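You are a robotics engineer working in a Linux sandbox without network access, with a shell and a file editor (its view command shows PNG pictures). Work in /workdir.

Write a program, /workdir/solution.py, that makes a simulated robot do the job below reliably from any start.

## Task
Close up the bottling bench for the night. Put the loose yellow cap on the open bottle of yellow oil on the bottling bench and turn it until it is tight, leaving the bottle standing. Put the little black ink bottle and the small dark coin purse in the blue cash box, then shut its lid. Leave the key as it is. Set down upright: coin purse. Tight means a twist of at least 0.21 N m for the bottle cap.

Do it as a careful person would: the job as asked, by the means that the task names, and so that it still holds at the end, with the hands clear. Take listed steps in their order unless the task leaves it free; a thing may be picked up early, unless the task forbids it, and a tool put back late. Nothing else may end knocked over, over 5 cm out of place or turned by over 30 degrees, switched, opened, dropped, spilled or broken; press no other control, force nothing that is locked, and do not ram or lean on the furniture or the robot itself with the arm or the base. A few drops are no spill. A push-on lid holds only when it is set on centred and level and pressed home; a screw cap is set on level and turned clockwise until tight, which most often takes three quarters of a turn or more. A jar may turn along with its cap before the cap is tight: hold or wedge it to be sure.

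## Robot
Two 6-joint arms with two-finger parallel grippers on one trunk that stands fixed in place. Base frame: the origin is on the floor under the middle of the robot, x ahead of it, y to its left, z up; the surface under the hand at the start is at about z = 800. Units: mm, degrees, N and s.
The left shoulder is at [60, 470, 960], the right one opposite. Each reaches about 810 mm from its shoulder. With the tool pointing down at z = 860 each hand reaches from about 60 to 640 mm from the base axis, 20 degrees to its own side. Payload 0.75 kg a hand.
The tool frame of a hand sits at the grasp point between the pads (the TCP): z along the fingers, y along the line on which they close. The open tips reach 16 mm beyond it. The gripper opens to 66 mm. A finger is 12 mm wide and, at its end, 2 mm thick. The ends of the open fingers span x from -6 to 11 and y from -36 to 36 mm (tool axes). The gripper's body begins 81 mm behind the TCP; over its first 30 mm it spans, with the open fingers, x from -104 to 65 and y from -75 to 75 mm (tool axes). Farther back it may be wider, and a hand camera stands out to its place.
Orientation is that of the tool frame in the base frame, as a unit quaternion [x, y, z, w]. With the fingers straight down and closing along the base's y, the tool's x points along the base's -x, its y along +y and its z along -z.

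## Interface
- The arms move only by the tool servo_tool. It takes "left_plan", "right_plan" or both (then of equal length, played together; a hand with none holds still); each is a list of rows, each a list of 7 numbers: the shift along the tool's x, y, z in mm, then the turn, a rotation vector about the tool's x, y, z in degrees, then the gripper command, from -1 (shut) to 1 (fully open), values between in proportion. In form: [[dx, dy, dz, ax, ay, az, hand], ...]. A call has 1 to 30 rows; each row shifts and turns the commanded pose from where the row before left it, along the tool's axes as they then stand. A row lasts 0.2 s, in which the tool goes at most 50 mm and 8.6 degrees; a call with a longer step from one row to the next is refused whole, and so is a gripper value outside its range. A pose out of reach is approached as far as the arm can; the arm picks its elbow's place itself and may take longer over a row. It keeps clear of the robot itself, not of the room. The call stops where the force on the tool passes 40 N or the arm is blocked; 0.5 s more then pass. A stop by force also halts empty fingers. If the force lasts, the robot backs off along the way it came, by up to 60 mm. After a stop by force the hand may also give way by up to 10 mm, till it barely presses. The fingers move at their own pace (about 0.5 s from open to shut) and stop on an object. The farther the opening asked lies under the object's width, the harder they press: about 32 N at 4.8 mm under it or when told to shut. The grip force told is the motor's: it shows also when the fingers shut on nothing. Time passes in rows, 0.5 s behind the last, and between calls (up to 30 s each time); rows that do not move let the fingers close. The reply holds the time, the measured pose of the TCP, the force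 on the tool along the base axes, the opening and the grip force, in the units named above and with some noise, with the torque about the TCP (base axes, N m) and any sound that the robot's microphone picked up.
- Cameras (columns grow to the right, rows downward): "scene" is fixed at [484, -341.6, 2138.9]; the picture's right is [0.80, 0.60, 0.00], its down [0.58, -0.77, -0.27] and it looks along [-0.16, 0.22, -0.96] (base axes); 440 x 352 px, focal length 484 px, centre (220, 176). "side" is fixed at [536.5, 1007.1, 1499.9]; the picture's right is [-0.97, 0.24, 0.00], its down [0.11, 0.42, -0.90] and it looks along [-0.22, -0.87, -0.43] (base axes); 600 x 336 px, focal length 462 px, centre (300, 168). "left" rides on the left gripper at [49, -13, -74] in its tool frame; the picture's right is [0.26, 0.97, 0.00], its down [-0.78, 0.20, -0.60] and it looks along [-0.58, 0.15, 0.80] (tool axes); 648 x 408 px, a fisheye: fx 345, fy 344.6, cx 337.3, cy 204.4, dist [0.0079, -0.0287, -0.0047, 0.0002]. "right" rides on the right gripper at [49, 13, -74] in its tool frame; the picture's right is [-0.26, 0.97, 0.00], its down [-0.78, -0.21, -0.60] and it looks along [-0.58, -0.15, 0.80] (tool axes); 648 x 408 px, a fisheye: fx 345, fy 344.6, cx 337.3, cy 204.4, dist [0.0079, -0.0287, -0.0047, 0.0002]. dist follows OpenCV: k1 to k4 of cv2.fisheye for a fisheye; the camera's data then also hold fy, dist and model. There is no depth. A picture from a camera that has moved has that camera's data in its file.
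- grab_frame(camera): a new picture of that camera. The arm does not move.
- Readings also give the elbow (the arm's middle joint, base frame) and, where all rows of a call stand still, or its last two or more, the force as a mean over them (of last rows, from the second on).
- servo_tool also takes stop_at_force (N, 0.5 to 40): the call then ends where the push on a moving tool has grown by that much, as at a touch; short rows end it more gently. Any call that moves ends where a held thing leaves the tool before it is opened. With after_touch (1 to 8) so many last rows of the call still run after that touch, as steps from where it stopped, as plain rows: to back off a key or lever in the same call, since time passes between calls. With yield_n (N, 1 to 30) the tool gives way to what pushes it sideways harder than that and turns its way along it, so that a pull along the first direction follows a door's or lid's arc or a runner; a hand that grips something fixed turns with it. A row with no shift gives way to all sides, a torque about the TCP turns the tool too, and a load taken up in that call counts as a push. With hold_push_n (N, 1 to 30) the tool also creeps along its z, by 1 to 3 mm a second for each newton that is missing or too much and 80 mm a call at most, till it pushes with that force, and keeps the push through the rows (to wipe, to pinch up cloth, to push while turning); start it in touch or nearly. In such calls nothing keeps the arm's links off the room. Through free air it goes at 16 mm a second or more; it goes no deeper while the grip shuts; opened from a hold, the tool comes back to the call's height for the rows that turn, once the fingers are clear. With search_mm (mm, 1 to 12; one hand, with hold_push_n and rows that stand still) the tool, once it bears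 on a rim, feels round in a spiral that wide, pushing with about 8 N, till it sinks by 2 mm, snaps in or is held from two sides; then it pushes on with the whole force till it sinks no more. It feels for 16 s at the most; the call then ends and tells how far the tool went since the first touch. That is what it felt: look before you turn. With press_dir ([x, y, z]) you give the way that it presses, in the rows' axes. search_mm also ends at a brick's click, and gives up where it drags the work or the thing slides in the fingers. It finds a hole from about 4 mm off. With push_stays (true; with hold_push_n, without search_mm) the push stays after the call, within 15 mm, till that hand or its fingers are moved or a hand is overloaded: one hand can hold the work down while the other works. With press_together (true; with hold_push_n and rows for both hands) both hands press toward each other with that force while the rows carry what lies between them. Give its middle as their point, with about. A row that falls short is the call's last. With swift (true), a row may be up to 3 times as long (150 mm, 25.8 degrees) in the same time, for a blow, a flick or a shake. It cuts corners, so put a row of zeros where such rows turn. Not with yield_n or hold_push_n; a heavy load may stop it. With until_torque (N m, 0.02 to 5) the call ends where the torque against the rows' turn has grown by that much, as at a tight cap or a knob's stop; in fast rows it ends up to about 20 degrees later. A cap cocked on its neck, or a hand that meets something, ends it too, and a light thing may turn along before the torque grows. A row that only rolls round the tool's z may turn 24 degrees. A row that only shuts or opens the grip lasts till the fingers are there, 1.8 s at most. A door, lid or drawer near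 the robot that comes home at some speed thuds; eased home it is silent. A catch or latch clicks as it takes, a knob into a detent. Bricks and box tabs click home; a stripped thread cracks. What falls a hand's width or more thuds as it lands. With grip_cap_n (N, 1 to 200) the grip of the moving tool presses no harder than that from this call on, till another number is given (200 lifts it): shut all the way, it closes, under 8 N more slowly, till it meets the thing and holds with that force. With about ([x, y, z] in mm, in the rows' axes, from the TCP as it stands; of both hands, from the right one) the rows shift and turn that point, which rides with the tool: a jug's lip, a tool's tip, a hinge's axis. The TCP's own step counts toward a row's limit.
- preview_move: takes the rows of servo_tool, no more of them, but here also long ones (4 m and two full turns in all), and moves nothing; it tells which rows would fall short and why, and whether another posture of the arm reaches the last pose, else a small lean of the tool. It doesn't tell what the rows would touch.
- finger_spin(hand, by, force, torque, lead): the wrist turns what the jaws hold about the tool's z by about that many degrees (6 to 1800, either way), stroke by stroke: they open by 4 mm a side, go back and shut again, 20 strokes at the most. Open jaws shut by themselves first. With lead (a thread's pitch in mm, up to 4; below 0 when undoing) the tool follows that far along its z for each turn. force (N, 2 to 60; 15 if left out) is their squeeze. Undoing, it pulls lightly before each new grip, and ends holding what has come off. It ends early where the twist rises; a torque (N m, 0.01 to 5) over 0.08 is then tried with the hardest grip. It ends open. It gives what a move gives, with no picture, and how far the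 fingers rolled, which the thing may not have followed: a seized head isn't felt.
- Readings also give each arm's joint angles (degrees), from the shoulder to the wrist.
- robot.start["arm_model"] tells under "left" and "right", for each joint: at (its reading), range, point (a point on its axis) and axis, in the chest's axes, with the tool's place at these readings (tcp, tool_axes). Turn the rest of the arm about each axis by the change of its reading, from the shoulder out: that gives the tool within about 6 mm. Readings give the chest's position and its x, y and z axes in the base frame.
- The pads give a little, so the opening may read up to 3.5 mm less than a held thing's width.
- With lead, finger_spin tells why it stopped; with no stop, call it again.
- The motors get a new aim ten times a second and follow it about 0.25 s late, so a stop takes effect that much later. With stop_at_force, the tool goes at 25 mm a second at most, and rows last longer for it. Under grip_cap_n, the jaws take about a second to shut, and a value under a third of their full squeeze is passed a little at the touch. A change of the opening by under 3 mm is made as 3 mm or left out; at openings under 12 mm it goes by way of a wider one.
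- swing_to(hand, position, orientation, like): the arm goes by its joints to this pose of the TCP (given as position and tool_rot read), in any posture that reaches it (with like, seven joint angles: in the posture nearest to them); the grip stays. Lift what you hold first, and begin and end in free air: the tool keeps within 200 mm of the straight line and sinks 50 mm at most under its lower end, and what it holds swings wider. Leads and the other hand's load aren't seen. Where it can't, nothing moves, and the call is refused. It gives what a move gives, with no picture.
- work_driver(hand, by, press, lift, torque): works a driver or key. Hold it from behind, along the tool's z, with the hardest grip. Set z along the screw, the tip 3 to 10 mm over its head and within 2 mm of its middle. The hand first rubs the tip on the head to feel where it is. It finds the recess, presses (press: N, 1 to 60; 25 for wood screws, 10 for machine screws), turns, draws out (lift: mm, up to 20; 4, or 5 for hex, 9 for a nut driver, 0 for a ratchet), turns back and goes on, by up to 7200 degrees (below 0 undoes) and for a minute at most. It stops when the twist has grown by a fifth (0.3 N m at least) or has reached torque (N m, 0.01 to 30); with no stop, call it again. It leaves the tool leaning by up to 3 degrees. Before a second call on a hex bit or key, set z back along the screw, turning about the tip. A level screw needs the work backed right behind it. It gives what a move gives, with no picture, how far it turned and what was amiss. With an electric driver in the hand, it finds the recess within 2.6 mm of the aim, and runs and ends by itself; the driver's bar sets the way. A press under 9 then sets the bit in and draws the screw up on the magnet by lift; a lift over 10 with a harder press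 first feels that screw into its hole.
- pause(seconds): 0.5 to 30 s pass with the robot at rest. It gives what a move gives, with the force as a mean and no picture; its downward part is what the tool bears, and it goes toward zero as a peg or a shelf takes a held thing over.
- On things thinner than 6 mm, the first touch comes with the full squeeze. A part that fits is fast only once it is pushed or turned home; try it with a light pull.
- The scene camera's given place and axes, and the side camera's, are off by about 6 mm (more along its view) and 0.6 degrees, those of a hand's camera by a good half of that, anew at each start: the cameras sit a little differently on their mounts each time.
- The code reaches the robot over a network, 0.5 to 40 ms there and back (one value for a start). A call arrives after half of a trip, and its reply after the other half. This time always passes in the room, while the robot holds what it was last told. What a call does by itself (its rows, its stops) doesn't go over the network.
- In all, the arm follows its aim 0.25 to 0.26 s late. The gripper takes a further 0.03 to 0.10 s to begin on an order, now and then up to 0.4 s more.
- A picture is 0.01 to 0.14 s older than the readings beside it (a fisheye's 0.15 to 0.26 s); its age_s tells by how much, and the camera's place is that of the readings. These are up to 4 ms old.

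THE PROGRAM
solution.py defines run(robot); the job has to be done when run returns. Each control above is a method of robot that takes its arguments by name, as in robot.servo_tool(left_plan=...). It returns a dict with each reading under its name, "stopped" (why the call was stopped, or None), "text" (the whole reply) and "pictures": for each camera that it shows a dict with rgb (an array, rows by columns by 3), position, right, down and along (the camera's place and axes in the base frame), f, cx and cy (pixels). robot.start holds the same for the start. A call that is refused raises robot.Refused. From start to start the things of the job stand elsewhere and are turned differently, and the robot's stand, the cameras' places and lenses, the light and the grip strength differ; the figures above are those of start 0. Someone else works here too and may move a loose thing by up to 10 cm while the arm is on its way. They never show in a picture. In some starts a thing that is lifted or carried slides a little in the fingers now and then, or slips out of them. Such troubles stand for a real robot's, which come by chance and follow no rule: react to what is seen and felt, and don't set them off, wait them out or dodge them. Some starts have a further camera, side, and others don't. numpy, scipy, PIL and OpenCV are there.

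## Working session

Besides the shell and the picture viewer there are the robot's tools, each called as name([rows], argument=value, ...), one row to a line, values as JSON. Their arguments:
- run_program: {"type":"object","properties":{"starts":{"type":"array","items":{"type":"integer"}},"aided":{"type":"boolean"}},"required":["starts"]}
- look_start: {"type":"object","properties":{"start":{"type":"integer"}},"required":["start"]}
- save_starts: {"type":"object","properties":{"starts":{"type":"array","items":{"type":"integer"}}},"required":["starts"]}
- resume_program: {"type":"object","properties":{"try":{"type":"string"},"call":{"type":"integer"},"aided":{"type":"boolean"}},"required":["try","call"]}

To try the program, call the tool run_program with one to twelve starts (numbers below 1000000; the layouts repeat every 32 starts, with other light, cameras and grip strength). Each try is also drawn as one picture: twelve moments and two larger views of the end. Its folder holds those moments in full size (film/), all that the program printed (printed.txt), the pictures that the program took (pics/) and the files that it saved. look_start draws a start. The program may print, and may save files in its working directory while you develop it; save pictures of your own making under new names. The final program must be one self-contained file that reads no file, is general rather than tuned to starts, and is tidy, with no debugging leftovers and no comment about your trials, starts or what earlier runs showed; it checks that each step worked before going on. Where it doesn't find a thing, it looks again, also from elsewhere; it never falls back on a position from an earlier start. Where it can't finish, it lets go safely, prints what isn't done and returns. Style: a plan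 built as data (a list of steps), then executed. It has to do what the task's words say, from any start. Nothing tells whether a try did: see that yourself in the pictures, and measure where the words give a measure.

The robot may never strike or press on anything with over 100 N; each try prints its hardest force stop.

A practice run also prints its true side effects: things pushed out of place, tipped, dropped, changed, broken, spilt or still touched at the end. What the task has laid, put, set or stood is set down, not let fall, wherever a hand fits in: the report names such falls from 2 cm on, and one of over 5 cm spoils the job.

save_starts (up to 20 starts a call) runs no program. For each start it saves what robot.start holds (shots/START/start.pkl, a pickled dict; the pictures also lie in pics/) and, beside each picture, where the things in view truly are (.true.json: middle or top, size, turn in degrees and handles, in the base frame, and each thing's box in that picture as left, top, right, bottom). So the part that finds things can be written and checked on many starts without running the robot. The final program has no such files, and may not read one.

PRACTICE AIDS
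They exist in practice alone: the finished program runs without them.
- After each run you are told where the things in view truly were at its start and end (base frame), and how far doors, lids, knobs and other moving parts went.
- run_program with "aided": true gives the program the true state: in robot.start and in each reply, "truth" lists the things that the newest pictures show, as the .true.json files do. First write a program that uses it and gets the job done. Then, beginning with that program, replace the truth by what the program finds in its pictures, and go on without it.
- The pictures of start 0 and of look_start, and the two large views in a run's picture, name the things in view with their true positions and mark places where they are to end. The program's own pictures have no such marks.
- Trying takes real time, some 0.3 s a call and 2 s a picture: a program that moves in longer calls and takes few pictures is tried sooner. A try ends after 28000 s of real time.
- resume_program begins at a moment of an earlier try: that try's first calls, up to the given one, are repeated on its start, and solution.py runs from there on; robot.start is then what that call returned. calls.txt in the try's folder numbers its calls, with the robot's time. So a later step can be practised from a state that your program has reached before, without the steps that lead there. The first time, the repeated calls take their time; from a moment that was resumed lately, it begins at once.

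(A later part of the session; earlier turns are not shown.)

```bash
cd /workdir; for s in 8 10 13; do echo == $s; awk '/^ROUND/{p=1} p' runs/043_start$s/log.txt | grep -E "^STEP|^##|  opt|  held|^  refine (coin|bottle cap.*8[01][0-9])|search coin|saved" | cut -c1-125 | awk '/STEP open_lid/{skip=1} /STEP stow coin/{skip=0} !skip' | uniq | head -48; done
```

```text
== 8
  refine bottle cap [ 415.23 -305.86  800.  ] 0.0 0.0
  refine coin purse [464.39 297.59 800.  ] 0.0 0.07
  search coin purse [453.83 162.26 800.  ] 10 0 0.0 0.25
  search coin purse [446.05 274.5  834.4 ] 51 90 0.0 0.27
  search coin purse [487.52 302.2  812.5 ] -84 90 0.0 0.85
  saved 178
STEP fetch_bottle 
  saved 178
STEP seat_cap 
  opt take the bottle cap [ -10.36   -5.89    0.      8.5   403.31 -408.21  -94.47] [22. 23. 23. 22. 22.]
  refine bottle cap [ 444.83 -376.71  814.5 ] 0.0 0.84
  refine bottle cap [ 444.62 -375.98  814.5 ] 0.0 0.81
  held [ 2.83 -0.05  9.24] [-5.88 -0.35 57.  ]
  opt put the bottle cap down [ 399.83 -408.61  -97.25] [21. 23. 23.]
  held [3.2  0.23 9.19] [-5.94 -0.31 56.99]
  refine bottle cap [ 398.3  -409.25  814.5 ] 0.0 0.82
  opt take the bottle cap None
## Trying to set the cap on: no room to take the bottle cap.
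  refine bottle cap [ 397.97 -410.97  814.5 ] 0.0 0.7
  refine coin purse [431.51 296.34 812.5 ] 0.0 0.71
  saved 271
STEP fetch_bottle 
  saved 271
STEP seat_cap 
  opt take the bottle cap [-125.1    -7.07    0.      8.5   399.68 -400.65  -99.7 ] [28. 22. 22. 23. 23.]
  refine bottle cap [ 398.2  -409.84  814.5 ] 0.0 0.84
  refine bottle cap [ 399.   -408.63  814.5 ] 0.0 0.71
  held [ 2.5  -0.16  9.42] [-7.22 -0.31 56.84]
  opt put the bottle cap down [ 404.2  -400.12  -99.8 ] [27. 24. 24.]
  held [2.12 0.05 9.33] [-7.19 -0.35 56.85]
  refine bottle cap [ 405.47 -400.21  814.5 ] 0.0 0.84
  opt take the bottle cap None
## Trying to set the cap on: no room to take the bottle cap.
  refine bottle cap [ 404.47 -401.35  814.5 ] 0.0 0.7
  refine coin purse [431.27 296.3  812.5 ] 0.0 0.83
  saved 364
STEP fetch_bottle 
  saved 364
STEP seat_cap 
  opt take the bottle cap [  -7.03   -6.49    0.      8.5   400.4  -400.01  -97.32] [41. 22. 22. 24. 24.]
  refine bottle cap [ 404.91 -400.72  814.5 ] 0.0 0.84
  refine bottle cap [ 405.57 -399.97  814.5 ] 0.0 0.72
  held [ 2.38 -0.03  9.66] [-6.56 -0.13 56.92]
  opt put the bottle cap down [ 403.13 -402.82  -94.87] [45. 23. 23.]
  held [2.1  0.15 9.53] [-6.53 -0.2  56.93]
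  refine bottle cap [ 403.28 -403.16  814.5 ] 0.0 0.81
  opt take the bottle cap None
## Trying to set the cap on: no room to take the bottle cap.
== 10
  refine bottle cap [ 431.75 -303.14  800.  ] 0.0 0.02
  refine coin purse [346.09 327.97 800.  ] 0.0 0.1
  search coin purse [360.64 339.68 800.  ] 36 0 0.0 0.17
  search coin purse [803.78 426.16 834.4 ] 147 90 0.0 0.17
  search coin purse [390.81 336.18 812.5 ] -106 90 0.0 0.84
  saved 175
STEP fetch_bottle 
  saved 175
STEP seat_cap 
  opt take the bottle cap None
## Trying to set the cap on: no room to take the bottle cap.
  refine bottle cap [ 444.84 -262.6   814.5 ] 0.0 0.77
  refine coin purse [336.38 351.44 812.5 ] 0.0 0.84
  saved 214
STEP fetch_bottle 
  saved 214
STEP seat_cap 
  opt take the bottle cap None
## Trying to set the cap on: no room to take the bottle cap.
  refine bottle cap [ 444.8  -262.57  814.5 ] 0.0 0.75
  refine coin purse [336.37 351.65 812.5 ] 0.0 0.78
  saved 253
STEP fetch_bottle 
  saved 253
STEP seat_cap 
  opt take the bottle cap None
## Trying to set the cap on: no room to take the bottle cap.
  refine bottle cap [ 444.84 -262.57  814.5 ] 0.0 0.78
  refine coin purse [336.3  351.38 812.5 ] 0.0 0.84
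  saved 292
STEP fetch_bottle 
  saved 292
STEP seat_cap 
  opt take the bottle cap None
## Trying to set the cap on: no room to take the bottle cap.
## set the cap on False
  refine bottle cap [ 445.02 -262.66  814.5 ] 0.0 0.78
  refine coin purse [336.39 351.69 812.5 ] 0.0 0.84
  saved 331
STEP stow coin purse 
  opt take the coin purse [ -4.25  -0.36   0.01  17.18 400.06 399.9   -0.32] [87. 79. 79. 79. 79.]
  refine coin purse [335.87 352.31 812.5 ] 0.0 0.29
  refine coin purse [333.36 346.01 812.5 ] 0.0 0.17
  held [18.19 -1.61  8.55] [  1.01 -57.29   0.18]
  opt put the coin purse down [399.96 399.88  -0.49] [87. 79. 78.]
  held [18.22 -1.98  8.44] [  1.56 -57.28   0.21]
  refine coin purse [404.54 396.6  812.5 ] 0.0 0.27
  opt take the coin purse [ 49.99 -25.13  -0.06  17.04 399.87 399.55  23.47] [32. 67. 22. 45. 82.]
== 13
  refine bottle cap [ 434.99 -248.09  800.  ] 0.0 0.02
  refine coin purse [379.62 305.65 800.  ] 0.0 0.04
  search coin purse [405.38 297.74 800.  ] 82 0 0.0 0.18
  search coin purse [372.45 290.54 834.4 ] -30 90 0.0 0.18
  search coin purse [431.25 279.79 812.5 ] -133 90 0.0 0.85
  saved 173
STEP fetch_bottle 
  saved 173
STEP seat_cap 
  opt take the bottle cap [-123.7    -9.48    0.      8.5   399.93 -399.8     0.88] [84. 48. 48. 23. 23.]
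  refine bottle cap [ 390.25 -289.81  814.5 ] 0.0 0.84
  refine bottle cap [ 390.62 -290.45  814.5 ] 0.0 0.84
  held [2.78 0.09 9.44] [-9.62 -0.13 56.49]
  opt put the bottle cap down [ 399.57 -399.46    5.55] [84. 48. 48.]
  held [3.19 0.27 8.89] [-9.85  0.15 56.45]
  refine bottle cap [ 402.87 -399.06  814.5 ] 0.0 0.77
  opt take the bottle cap [  48.25  -37.25    0.      8.5   399.8  -399.23  -16.69] [84. 24.  7. 12. 57.]
  refine bottle cap [ 402.61 -399.27  814.5 ] 0.0 0.82
  refine bottle cap [ 402.72 -400.15  814.5 ] 0.0 0.72
  held [ 2.09 -0.14  9.86] [-34.66   0.02  45.62]
  opt put the bottle cap down [ 399.9  -399.59  -18.42] [84. 28.  7.]
  held [ 2.42  0.27 10.13] [-34.49  -0.13  45.76]
  refine bottle cap [ 398.06 -400.6   815.6 ] 0.0 0.54
  opt take the bottle cap [ -68.89  -40.72    0.      8.5   399.99 -399.53  -15.74] [84. 26.  7. 11. 56.]
  refine bottle cap [ 398.81 -400.44  815.6 ] 0.0 0.8
  refine bottle cap [ 398.49 -400.83  815.6 ] 0.0 0.67
  held [ 4.17 -0.02  8.41] [-43.51  -0.22 -37.28]
  opt put the bottle cap down [ 399.69 -399.47  -15.63] [84. 26.  6.]
  held [ 5.25 -0.61  6.33] [-43.27  -0.36 -37.56]
  refine bottle cap [ 396.24 -397.    800.  ] 0.0 0.67
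  opt take the bottle cap [-11.74  -0.04   0.     8.5  -77.1 ] [45. 33. 75. 74.]
  refine bottle cap [ 396.81 -396.46  800.  ] 0.0 0.83
  refine bottle cap [ 396.02 -397.09  800.  ] 0.0 0.83
  opt look into the bottle [-52.09] [25.]
  held [ 1.48  0.07 10.94] [  0.3    0.01 -57.3 ]
  opt put the bottle cap down [-189.98] [44. 33.]
  held [ 1.01  0.15 11.55] [  0.37  -0.04 -57.3 ]
  held [ 1.03 -0.04 11.51] [  0.35  -0.04 -57.3 ]
## set the cap on True
  saved 399
STEP stow coin purse 
  opt take the coin purse [ 16.63  -0.28   0.01  17.03 400.03 399.23  -1.99] [25. 81. 79. 66. 63.]
  refine coin purse [394.53 319.4  812.5 ] 0.0 0.02
## Trying to stow the purse: the coin purse is not seen where it should be.
  refine coin purse [388.59 312.96 812.5 ] 0.0 0.03
  search coin purse [465.55 235.86 800.  ] 73 0 0.0 0.18
  search coin purse [426.57 -44.35 834.4 ] -45 90 0.0 0.15
  search coin purse [491.81 213.49 812.5 ] -131 90 0.0 0.85
```

```bash
cd /workdir && ls && wc -l parts/*.py && cat parts/p0_head.py parts/p1_kin.py
```

```text
bf.sh
colors.py
dev.py
e1.py
ed.py
fitfinger.py
fitk.py
lg.sh
lst.py
mk.sh
mkres.py
mont.py
nk.sh
o1.txt
o14.txt
o15.txt
o2.txt
old
parts
pics
rr.pkl
runs
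sf.py
shots
showlog.py
sl.sh
solution.py
start0
t1.py
t10.py
t11.py
t12.py
t13.py
t14.py
t15.py
t16.py
t17.py
t2.py
t20.py
t21.py
t22.py
t23.py
t24.py
t25.py
t26.py
t27.py
t28.py
t29.py
t3.py
t30.py
t31.py
t32.py
t33.py
t34.py
t35.py
t36.py
t37.py
t38.py
t39.py
t4.py
t40.py
t41.py
t42.py
t43.py
t44.py
t45.py
t5.py
t6.py
t7.py
t8.py
t9.py
tcal.py
tdims.py
tk.py
tmask.py
tshape.py
v
vis0.py
vis1.py
    56 parts/base0.py
    88 parts/dbg.py
    20 parts/exp1.py
    14 parts/exp10.py
    21 parts/exp11.py
    12 parts/exp12.py
    14 parts/exp13.py
    38 parts/exp2.py
    22 parts/exp3.py
    13 parts/exp4.py
    12 parts/exp5.py
    25 parts/exp6.py
     2 parts/exp7.py
     4 parts/exp8.py
     1 parts/exp9.py
    32 parts/expc.py
   103 parts/p0_head.py
    91 parts/p1_kin.py
   145 parts/p2_view.py
   182 parts/p3_map.py
   396 parts/p4_outline.py
    93 parts/p4a.py
   252 parts/p5_arm.py
    39 parts/p5x.py
   565 parts/p6_job.py
    44 parts/p7_plan.py
     2 parts/res.py
  2286 total
"""Close up the bottling bench: cap the oil bottle, stow the ink and the purse, shut the cash box.

Units are mm, degrees, N and N m, in the robot's base frame. The arms' readings are a few mm and
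degrees off, so each arm first calibrates itself on the bench's wood grain. Things are then found by
fitting their outlines, moves are checked against a model of the bench, and every step is verified.
"""
import contextlib
import copy
import functools
import itertools
from collections import namedtuple

import cv2
import numpy as np
from scipy.optimize import differential_evolution
from scipy.spatial.transform import Rotation

BENCH_Z = 800.0
UP = np.array([0.0, 0.0, 1.0])
PINCH = np.array([2.5, 0.0, 10.0])      # the middle of the pads' ends, in the tool frame


class Failed(Exception):
    """A step did not work; the message says what was seen or felt."""


# ---------------------------------------------------------------- geometry

def rot(vector):
    """Rotation matrix of a rotation vector."""
    return cv2.Rodrigues(np.radians(np.asarray(vector, float)))[0]


def rotvec(matrix):
    return Rotation.from_matrix(matrix).as_rotvec(degrees=True)


def norm(vectors):
    return np.linalg.norm(vectors, axis=-1)


def wrap(angle, period=360.0):
    return (angle + period / 2) % period - period / 2


def bearing(vector):
    return np.degrees(np.arctan2(vector[1], vector[0]))


def towards(angle):
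    """Level unit vector with this bearing."""
    return np.array([np.cos(np.radians(angle)), np.sin(np.radians(angle)), 0.0])


def tilt(matrix):
    """Angle between a frame's z and the vertical."""
    return np.degrees(np.arccos(np.clip(matrix[2, 2], -1, 1)))


def lattice(xs, ys, zs):
    return np.stack(np.meshgrid(xs, ys, zs, indexing="ij"), -1).reshape(-1, 3).astype(float)


def blur(image, sigma):
    return cv2.GaussianBlur(image, (0, 0), sigma)


class Pose(namedtuple("Pose", "place axes")):
    """A frame: its origin, and its axes as columns."""

    def __matmul__(self, inner):
        return Pose(self.outward(inner.place), self.axes @ inner.axes)

    def inverse(self):
        return Pose(-self.place @ self.axes, self.axes.T)

    def outward(self, points):
        return self.place + np.asarray(points, float) @ self.axes.T

    def inward(self, points):
        return (points - self.place) @ self.axes

    def shifted(self, by):
        return Pose(self.place + by, self.axes)

    def turned(self, vector, pivot):
        return Pose(pivot + rot(vector) @ (self.place - pivot), rot(vector) @ self.axes)

    def toward(self, other, share):
        return Pose(self.place + share * (other.place - self.place),
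                    self.axes @ rot(share * rotvec(self.axes.T @ other.axes)))


def standing(x, y, z=BENCH_Z, yaw=0.0):
    return Pose(np.array([x, y, z], float), rot(UP * yaw))


def hand_pose(point, yaw, lean=0.0, anchor=(0, 0, 0)):
    """The tool with its anchor at this point, fingers down, camera facing yaw; lean tips the fingers that way."""
    axes = rot(UP * yaw) @ np.diag([-1.0, 1.0, -1.0]) @ rot([0, -lean, 0])
    return Pose(point - axes @ np.array(anchor, float), axes)


# ---------------------------------------------------------------- kinematics

class Chain:
    """One arm's kinematics, and the errors that part its readings from the truth."""

    JOINTS = [0, 1, 3, 4, 5, 6]
    # Errors: six joint offsets, sag of shoulder and elbow, shift of the base, shift and turn of the camera.
    OFFSET, SAG, BASE, MOUNT = slice(0, 6), slice(6, 8), slice(8, 11), slice(11, 17)
    SPREAD = np.array([1.5, 1.0, 1.5, 4.0, 3.0, 3.0, 0.5, 0.7, 3.0, 3.0, 3.0, 3.0, 3.0, 3.0, 0.4, 0.4, 0.4])

    def __init__(self, start, side):
        model = start["arm_model"][side]
        chest, axes = np.array(start["chest position"]), np.array(start["chest axes"])
        self.limits = np.array(model["range"])[self.JOINTS]
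        self.points = chest + np.array(model["point"])[self.JOINTS] @ axes
        self.axes = np.array(model["axis"])[self.JOINTS] @ axes
        self.tcp = chest + np.array(model["tcp"]) @ axes
        self.tool = rot(rotvec((np.array(model["tool_axes"]) @ axes).T))
        self.tcp, self.tool, self.axes, self.points = self.forward(-np.array(model["at"])[self.JOINTS])
        self.shoulder = self.points[1]
        upper, fore = self.points[2] - self.points[1], self.points[4] - self.points[2]
        self.lengths = norm(upper), norm(fore), norm(self.tcp - self.points[4])
        self.pitches = np.arctan2(upper[0], upper[2]), np.arctan2(fore[0], fore[2])
        self.signs = np.sign(self.axes[range(6), [2, 1, 1, 2, 1, 2]])
        self.error = np.zeros(len(self.SPREAD))

    def forward(self, joints):
        """Tool position and axes, and each joint's axis and point."""
        turn, shift, axes, points = np.eye(3), np.zeros(3), [], []
        for axis, point, angle in zip(self.axes, self.points, joints):
            axes.append(turn @ axis)
            points.append(turn @ point + shift)
            step = rot(axes[-1] * angle)
            turn, shift = step @ turn, step @ (shift - points[-1]) + points[-1]
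        return turn @ self.tcp + shift, turn @ self.tool, np.array(axes), np.array(points)

    def inverse(self, position, axes):
        """Elbow-up joint angles, and the reach left over (negative if out of reach)."""
        upper, fore, hand = self.lengths
        wrist = position - hand * axes[:, 2] - self.shoulder
        spare = upper + fore - norm(wrist)
        span = np.clip(norm(wrist), 50.0, upper + fore - 0.01)
        heading, pitch = np.arctan2(wrist[1], wrist[0]), np.arctan2(norm(wrist[:2]), wrist[2])
        rise = pitch - np.arccos((upper ** 2 + span ** 2 - fore ** 2) / (2 * upper * span))
        fall = pitch + np.arccos((fore ** 2 + span ** 2 - upper ** 2) / (2 * fore * span))
        forearm = rot([0, 0, np.degrees(heading)]) @ rot([0, np.degrees(fall - self.pitches[1]), 0])
        rest = forearm.T @ axes @ self.tool.T
        joints = [heading, rise - self.pitches[0], fall - self.pitches[1] - rise + self.pitches[0],
                  np.arctan2(rest[1, 2], rest[0, 2]), np.arccos(np.clip(rest[2, 2], -1, 1)),
                  np.arctan2(rest[2, 1], -rest[2, 0])]
        return np.degrees(joints) * self.signs, spare

    def loads(self, joints):
        """Measures of the arm's own weight about the shoulder and the elbow."""
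        points = self.forward(joints)[3]
        out = norm(points[:, :2] - self.shoulder[:2]) / 1000
        out[2] *= np.sign((points[2] - self.shoulder)[:2] @ (points[4] - self.shoulder)[:2])
        weights = np.array([1.0, 1.0, 1.0, 1.5])
        return np.array([weights @ out[2:], weights @ (out[2:] - out[2])])

    def softness(self, joints):
        """How far each motor's aim has to lead its joint to bear the arm's weight, and to overcome its friction."""
        load = self.loads(joints)[0]
        return np.array([0, 0.64 * (1 - load), -0.1, 0, 0, 0]), np.array([0.15, 0.65 + 0.26 * load, 0.3, 0.05, 0.17, 0.12])

    def offsets(self, joints):
        offsets = self.error[self.OFFSET].copy()
        offsets[1:3] += self.error[self.SAG] * self.loads(joints)
        return offsets

    def true_tool(self, joints):
        """Where the tool is when the motors read these angles."""
        position, axes = self.forward(joints + self.offsets(joints))[:2]
        return Pose(position + self.error[self.BASE], axes)

    def motor_angles(self, position, axes):
        """What the motors read when the tool truly is at this pose."""
        joints = self.inverse(position - self.error[self.BASE], axes)[0]
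        return joints - self.offsets(joints)

    def camera(self, view):
        """Modelled place and axes of the hand's camera, and their derivative by the errors."""
        position, tool, axes, points = self.forward(view.joints + self.offsets(view.joints))
        mount = self.error[self.MOUNT]
        place = position + tool @ (view.mount[0] + mount[:3])
        by_joint = np.vstack([np.radians(np.cross(axes, place - points)).T, axes.T])
        slope = np.hstack([by_joint, by_joint[:, 1:3] * self.loads(view.joints), np.eye(6, 3),
                           np.kron(np.eye(2), tool)])
        return place + self.error[self.BASE], tool @ rot(mount[3:]) @ view.mount[1], slope
```

```bash
cd /workdir && cat parts/p2_view.py parts/p3_map.py
```

```text
# ---------------------------------------------------------------- pictures

# One finger in the tool frame, y counted from its pad: the three edges that the camera sees against
# the room, and two convex parts that hold all of it.
FINGER_EDGES = [((8.45, 4.2, 14.3), (13.8, 15.1, -11.7), 10), ((0.6, 0.0, 16.3), (6.0, 0.0, 16.3), 5),
                ((-14.45, 3.6, -19.7), (-2.1, 0.15, 14.3), 10)]
FINGER_PARTS = [np.vstack([lattice([-2, 8.5], [-0.3, 4], [16.6]), lattice([-21, 19], [3, 25], [-36])]),
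                np.vstack([lattice([-17, 17], [2, 22], [-24]), lattice([-24, 24], [2, 36], [-42, -66])])]


class View:
    """A picture with its camera, and its colours relative to the bench's wood."""

    def __init__(self, picture):
        self.place = np.array(picture["position"], float)
        self.axes = rot(rotvec(np.column_stack([picture["right"], picture["down"], picture["along"]])))
        self.focal = np.array([picture["f"], picture.get("fy", picture["f"])])
        self.centre = np.array([picture["cx"], picture["cy"]])
        self.fisheye = np.r_[1.0, picture["dist"]] if picture.get("model") == "fisheye" else None
        self.rgb = np.asarray(picture["rgb"], np.float32)
        self.free = np.ones(self.rgb.shape[:2], np.uint8)
        self.chain = self.joints = self.mount = self.opening = None
        self.texture = self.covered = self.flattened_at = None

        level = np.log(blur(self.rgb, 0.7) + 6)
        tones = np.dstack([level[..., 0] - level[..., 1], level[..., 2] - level[..., 1], level[..., 1]])
        woody = (abs(tones[..., 0] - 0.16) < 0.19) & (abs(tones[..., 1] + 0.31) < 0.19) & (tones[..., 2] > 4.4)
        wood = np.median(tones[woody], axis=0) if woody.mean() > 0.02 else np.float32([0.1, -0.26, 5.2])
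        self.red, self.blue, self.bright = np.moveaxis(tones - wood, 2, 0)
        self.cold = level[..., 2] - level[..., 0]

    def ride_on(self, chain, read, opening):
        """Note the hand that carries the camera, from its pose as read."""
        self.chain, self.joints, self.opening = chain, chain.inverse(*read)[0], opening
        self.mount = read.inverse() @ Pose(self.place, self.axes)
        self.follow_hand()

    def follow_hand(self):
        """Put the camera where the arm's model has it, and mask the fingers."""
        self.place, self.axes, _ = self.chain.camera(self)
        self.free, tool = np.ones_like(self.free), self.chain.true_tool(self.joints)
        self.free = self.without([tool.outward((part + [0, self.opening / 2, 0]) * [1, side, 1])
                                  for part in FINGER_PARTS for side in (-1, 1)]).free

    def project(self, points):
        seen = (points - self.place) @ self.axes
        if self.fisheye is None:
            return seen[..., :2] / np.maximum(seen[..., 2:], 1.0) * self.focal + self.centre
        radius = np.hypot(seen[..., 0], seen[..., 1]) + 1e-9
        angle = np.minimum(np.arctan2(radius, seen[..., 2]), 1.45)
        bent = angle * np.polyval(self.fisheye[::-1], angle * angle)
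        return seen[..., :2] * (bent / radius)[..., None] * self.focal + self.centre

    def hull(self, points):
        """Indices, in order, of the points that outline a convex body."""
        rays = points - self.place
        ahead = rays.mean(0) / norm(rays.mean(0))
        right = np.cross(self.axes[:, 1], ahead)
        flat = rays @ np.column_stack([right, np.cross(ahead, right)]) / np.maximum(rays @ ahead, 1.0)[:, None]
        return cv2.convexHull(np.float32(flat * 1000), returnPoints=False).ravel()

    def polygon(self, points):
        """Outline of a convex body, in pixels."""
        corners = points[self.hull(points)]
        dense = np.linspace(corners, np.roll(corners, -1, axis=0), 8, endpoint=False, axis=1)
        return np.float32(np.clip(self.project(dense.reshape(-1, 3)), -4000, 4000))

    def silhouette(self, parts):
        mask = np.zeros_like(self.free)
        for part in parts:
            cv2.fillPoly(mask, [np.int32(self.polygon(part) * 16)], 1, shift=4)
        return mask

    def without(self, parts):
        """A copy that leaves out the pixels behind these convex parts, with a margin."""
        view = copy.copy(self)
        margin = np.ones((5, 5) if self.chain is None else (9, 9), np.uint8)
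        view.free = self.free * (1 - cv2.dilate(self.silhouette(parts), margin))
        return view

    def is_free(self, pixels):
        return cv2.remap(self.free, np.float32(pixels)[None], None, cv2.INTER_NEAREST)[0] > 0

    def sample(self, image, points):
        """An image's values at rows of points in the room."""
        return cv2.remap(np.float32(image), np.float32(self.project(points)), None, cv2.INTER_LINEAR)


def find_edges(image, pixels, normals, reach):
    """Along each normal, the offset and size of the image's steepest rise."""
    steps = np.arange(-reach - 1.5, reach + 1.6, 0.5)
    spots = np.float32(pixels[:, None] + normals[:, None] * steps[:, None])
    values = cv2.remap(image, spots, None, cv2.INTER_LINEAR, borderMode=cv2.BORDER_REPLICATE)
    rise = cv2.GaussianBlur(values[:, 4:] - values[:, :-4], (5, 1), 1)
    best = rise[:, 1:-1].argmax(1) + 1
    before, peak, after = (rise[np.arange(len(best)), best + k] for k in (-1, 0, 1))
    fine = np.clip((before - after) / np.minimum(2 * (before - 2 * peak + after), -1e-9), -1, 1)
    return steps[2:-2][best] + 0.5 * fine, peak


def edge_normals(view, points, tangents):
    """Pixels of outline points, and the outline's outward normals there."""
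    pixels = view.project(points)
    along = view.project(points + 0.1 * tangents / norm(tangents)[:, None]) - pixels
    return pixels, along[:, ::-1] * [1, -1] / (norm(along)[:, None] + 1e-12)


def robust_fit(misfit, values, spread, scale, rounds=3):
    """Gauss-Newton on a misfit in pixels, with outliers played down and the values held near zero."""
    for _ in range(rounds):
        errors = misfit(values)
        slope = np.array([misfit(values + step) - errors for step in np.eye(len(values)) * 0.01]).T / 0.01
        weights = 1 / (1 + (errors / scale) ** 2) ** 2 / (0.25 + 0.1 * scale ** 2)
        certainty = slope.T @ (slope * weights[:, None])
        values = values - np.linalg.solve(certainty + np.diag(spread ** -2.0),
                                          slope.T @ (errors * weights) + values / spread ** 2)
    return values, certainty


def fit_mount(views):
    """Shift and turn of a hand's camera on its mount, from the open fingers' edges, with their certainty."""
    view = views[0]
    saved = view.place, view.axes
    image = np.mean([each.rgb.max(2) for each in views], axis=0, dtype=np.float32)
    points, tangents = [], []
    for (first, last, count), side in itertools.product(FINGER_EDGES, (-1, 1)):
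        points += list((np.linspace(first, last, count) + [0, view.opening / 2, 0]) * [1, side, 1])
        tangents += [np.subtract(last, first) * [side, 1, side]] * count
    points, tangents = np.array(points), np.array(tangents)

    def seen_with(mount):
        view.place, view.axes = view.mount[0] + mount[:3], rot(mount[3:]) @ view.mount[1]
        return view.project(points)

    mount = np.zeros(6)
    for reach in (30, 20, 10, 5, 3):
        seen_with(mount)
        pixels, normals = edge_normals(view, points, tangents)
        found = pixels + normals * find_edges(image, pixels, normals, reach)[0][:, None]
        mount, certainty = robust_fit(lambda guess: ((seen_with(guess) - found) * normals).sum(1), mount,
                                      Chain.SPREAD[Chain.MOUNT], reach / 2)
    view.place, view.axes = saved
    return mount, np.linalg.inv(np.linalg.inv(certainty + 1e-4 * np.eye(6)) + np.diag([0.15] * 3 + [0.01] * 3))


# ---------------------------------------------------------------- self-calibration

Link = namedtuple("Link", "first second rays_first rays_second weights")


class BenchMap:
    """Ties pictures together by the bench's wood, and solves for the cameras and the arms' errors."""

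    CELL = 1.5
    VIEW_SPREAD = np.array([0.6, 0.6, 0.6, 0.1, 0.1, 0.1])
    SCENE_SPREAD = np.array([5.0, 5.0, 9.0, 0.45, 0.45, 0.45])

    def __init__(self, scene, chains):
        xs, ys = np.arange(200, 950, self.CELL), np.arange(-750, 750, self.CELL)
        self.grid = np.float32(np.dstack([*np.meshgrid(xs, ys, indexing="ij"), np.full((len(xs), len(ys)), BENCH_Z)]))
        self.scene, self.scene_given = scene, (scene.place, scene.axes)
        self.chains, self.mounts = chains, {}
        self.views, self.links = [scene], []
        self.flatten(scene)

    def wood(self, view):
        mask = ((abs(view.red) < 0.13) & (abs(view.blue + 0.12) < 0.3) & (view.blue + 3 * view.red > -0.2)
                & (view.bright > -0.85))
        mask = cv2.morphologyEx(np.uint8(mask), cv2.MORPH_CLOSE, np.ones((5, 5), np.uint8))
        return cv2.morphologyEx(mask, cv2.MORPH_OPEN, np.ones((7, 7), np.uint8)) * view.free

    def pixels(self, view):
        """Where each cell of the bench lies in a picture."""
        coarse = cv2.resize(self.grid, None, fx=0.5, fy=0.5, interpolation=cv2.INTER_AREA)
        return cv2.resize(np.float32(view.project(coarse)), self.grid.shape[1::-1], interpolation=cv2.INTER_LINEAR)

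    def flatten(self, view):
        """Draw the fine pattern of the wood from above, with the long grain toned down."""
        pixels, height = self.pixels(view), view.place[2] - BENCH_Z
        rim = np.ones((5, 5) if view.chain is None else (9, 9), np.uint8)
        mask = cv2.remap(cv2.erode(self.wood(view), rim, borderValue=0), pixels, None, cv2.INTER_NEAREST)
        mask = np.float32(mask * (norm(self.grid[..., :2] - np.float32(view.place[:2])) < 1.7 * height))
        grey = blur(np.log(view.rgb @ np.float32([0.25, 0.35, 0.4]) + 8), 0.35 * self.CELL * view.focal[0] / height)
        grey = cv2.remap(grey, pixels, None, cv2.INTER_LINEAR)

        def smooth(image, across, along):
            both = cv2.GaussianBlur(np.dstack([image * mask, mask]), (0, 0), sigmaX=along, sigmaY=across)
            return both[..., 0] / (both[..., 1] + 1e-4)

        fine = np.tanh((smooth(grey, 0.9, 1.3) - smooth(grey, 3.5, 3.5)) / 0.05)
        view.texture = np.tanh(3 * (fine - 0.75 * smooth(fine, 0.1, 7.0))) * mask
        view.covered, view.flattened_at = mask, (view.place, view.axes)

    def match(self, first, second, reach, half):
        """Patches of wood that both pictures show, each weighted by how sharply it matches."""
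        span = int(np.ceil(reach / self.CELL))
        edge, found = half + span, []
        shared = cv2.blur(first.covered * second.covered, (2 * half + 1, 2 * half + 1))
        for i, j in itertools.product(*(range(edge, size - edge, 20) for size in shared.shape)):
            if shared[i, j] < 0.5:
                continue
            inner = np.s_[i - half:i + half + 1, j - half:j + half + 1]
            patch, window = first.texture[inner], second.texture[i - edge:i + edge + 1, j - edge:j + edge + 1]
            energy = np.maximum(cv2.matchTemplate(window ** 2, first.covered[inner], cv2.TM_CCORR), 0)
            score = cv2.matchTemplate(window, patch, cv2.TM_CCORR) / np.sqrt((energy + 1) * ((patch ** 2).sum() + 1))
            k, m = np.unravel_index(score.argmax(), score.shape)
            if score[k, m] < 0.4 or not (0 < k < 2 * span and 0 < m < 2 * span):
                continue
            top = np.float64(score[k - 1:k + 2, m - 1:m + 2])
            cross = (top[0, 2] + top[2, 0] - top[0, 0] - top[2, 2]) / 4
            bend = np.array([[2 * top[1, 1] - top[0, 1] - top[2, 1], cross],
                             [cross, 2 * top[1, 1] - top[1, 0] - top[1, 2]]])
            sharpness, directions = np.linalg.eigh(bend)
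            if sharpness[0] < 0.004:
                continue
            fine = np.linalg.solve(bend, [top[2, 1] - top[0, 1], top[1, 2] - top[1, 0]]) / 2
            shift = np.r_[(np.array([k, m]) - span + np.clip(fine, -1, 1)) * self.CELL, 0]
            found.append(((self.grid[i, j] - first.flattened_at[0]) @ first.flattened_at[1],
                          (self.grid[i, j] + shift - second.flattened_at[0]) @ second.flattened_at[1],
                          (directions * np.sqrt(sharpness / 0.2)).T / (0.25 + 0.8 * (1 - top[1, 1]))))
        return [Link(first, second, *map(np.array, zip(*found)))] if len(found) >= 4 else []

    @staticmethod
    def misfit(link):
        """Weighted gaps on the bench between a link's matched rays, and their derivative by the two poses."""
        spots, slopes = [], []
        for view, rays, sign in ((link.first, link.rays_first, 1), (link.second, link.rays_second, -1)):
            rays = rays @ view.axes.T
            rays = rays * (BENCH_Z - view.place[2]) / rays[:, 2:]
            by_shift = np.concatenate([np.tile(np.eye(2), (len(rays), 1, 1)), -rays[:, :2, None] / rays[:, 2:, None]], 2)
            spots.append((view.place + rays)[:, :2])
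            slopes += [sign * by_shift, sign * np.radians(np.cross(rays[:, None], by_shift))]
        gaps, slope = spots[0] - spots[1], np.concatenate(slopes, 2)
        # Gaps count relative to the cameras' height, or shrinking the whole map would pass for a better fit.
        slope[:, :, [2, 8]] -= gaps[..., None] / (link.first.place[2] + link.second.place[2] - 2 * BENCH_Z)
        return (link.weights @ gaps[..., None])[..., 0], link.weights @ slope

    def adjust(self, views, chains, links, scales):
        """Move these views and arms' errors to fit the links; outliers are cut ever finer by the scales."""
        sizes = [6] * len(views) + [len(Chain.SPREAD)] * len(chains)
        slots = dict(zip(views + chains, np.split(np.arange(sum(sizes)), np.cumsum(sizes))))
        for scale in scales:
            normal, pull = np.zeros((sum(sizes), sum(sizes))), np.zeros(sum(sizes))

            def add(errors, *blocks):
                blocks = [(slots[owner], slope) for owner, slope in blocks if owner in slots]
                index, slope = np.concatenate([b[0] for b in blocks]), np.hstack([b[1] for b in blocks])
                normal[np.ix_(index, index)] += slope.T @ slope
                pull[index] += slope.T @ errors

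            for chain in chains:
                add(chain.error / Chain.SPREAD, (chain, np.diag(1 / Chain.SPREAD)))
                if chain in self.mounts:
                    mount, certainty = self.mounts[chain]
                    root = np.linalg.cholesky(certainty).T
                    add(root @ (chain.error[Chain.MOUNT] - mount), (chain, root @ np.eye(len(chain.error))[Chain.MOUNT]))
            for view in views:
                if view.chain is None:
                    (place, axes), slope, spread = self.scene_given, np.eye(6), self.SCENE_SPREAD
                else:
                    (place, axes, slope), spread = view.chain.camera(view), self.VIEW_SPREAD
                add(np.r_[view.place - place, rotvec(view.axes @ axes.T)] / spread,
                    (view, np.diag(1 / spread)), (view.chain, -slope / spread[:, None]))
            for link in links:
                gaps, slope = self.misfit(link)
                trust = 1 / (1 + (gaps ** 2).sum(1) / scale ** 2)
                slope = (slope * trust[:, None, None]).reshape(-1, 12)
                add((gaps * trust[:, None]).ravel(), (link.first, slope[:, :6]), (link.second, slope[:, 6:]))
            step = -np.linalg.solve(normal, pull)
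            for view in views:
                view.place, view.axes = view.place + step[slots[view][:3]], rot(step[slots[view][3:]]) @ view.axes
            for chain in chains:
                chain.error = chain.error + step[slots[chain]]

    def eye(self, chain):
        """Where an arm's camera sits in its tool frame."""
        return next(view for view in self.views if view.chain is chain).mount[0] + chain.error[Chain.MOUNT][:3]

    def bare_wood(self, vacated):
        """A function that tells how far a place lies within bare wood; the spot around one point counts as bare."""
        bare = (sum(view.covered for view in self.views) >= 3) | (norm(self.grid[..., :2] - vacated[:2]) < 45)
        depths = cv2.distanceTransform(np.pad(np.uint8(bare)[1:-1, 1:-1], 1), cv2.DIST_L2, 5) * self.CELL
        return lambda place: depths[tuple(np.int32((place - self.grid[0, 0])[:2] / self.CELL))]

    def neighbours(self, view, count):
        others = [other for other in self.views if other is not view]
        return sorted(others, key=lambda other: -(other.covered[::4, ::4] * view.covered[::4, ::4]).sum())[:count]

    def agreement(self, links):
        """How many of the links' patches agree with the poses, and what share of all that is."""
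        good = np.concatenate([norm(self.misfit(link)[0]) < 2.5 for link in links] + [[False]])
        return good.sum(), good.mean()

    def calibrate(self, views):
        """Take in one arm's pictures from a round over the bench; tells whether they agree."""
        chain, earlier = views[0].chain, self.links
        self.mounts[chain] = fit_mount(views)
        chain.error[Chain.MOUNT] = self.mounts[chain][0]
        for view in views:
            view.follow_hand()
        self.views += views
        for reach, half, scales in ((54, 26, (60, 40, 25, 15, 10, 6, 4)), (18, 20, (20, 12, 8, 5, 3, 2)),
                                    (6, 16, (5, 3, 2, 1.5)), (4.5, 16, (2, 1.5, 1.5))):
            for view in [self.scene] + views:
                self.flatten(view)
            pairs = {frozenset((view, other)): (view, other)
                     for view in views for other in self.neighbours(view, 3) + [self.scene]}
            links = [link for pair in pairs.values() for link in self.match(*pair, reach, half)]
            self.links = earlier + links
            self.adjust(self.views, self.chains, self.links, scales)
        count, share = self.agreement(links)
        return count > 150 and share > 0.6 and (abs(chain.error) < 5 * Chain.SPREAD).all()

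    def learn(self, view):
        """Tie one more picture to the wood, and refine its arm's errors with it."""
        self.flatten(view)
        links = [link for other in self.neighbours(view, 3) for link in self.match(view, other, 7.5, 16)]
        modelled = view.place, view.axes
        self.adjust([view], [], links, (8, 4, 2, 1.5))
        count, share = self.agreement(links)
        if count < 20 or share < 0.5:
            view.place, view.axes = modelled
        elif len(self.views) < 40:
            self.views, self.links = self.views + [view], self.links + links
            self.adjust(self.views, self.chains, self.links, (1.5, 1.5))
```

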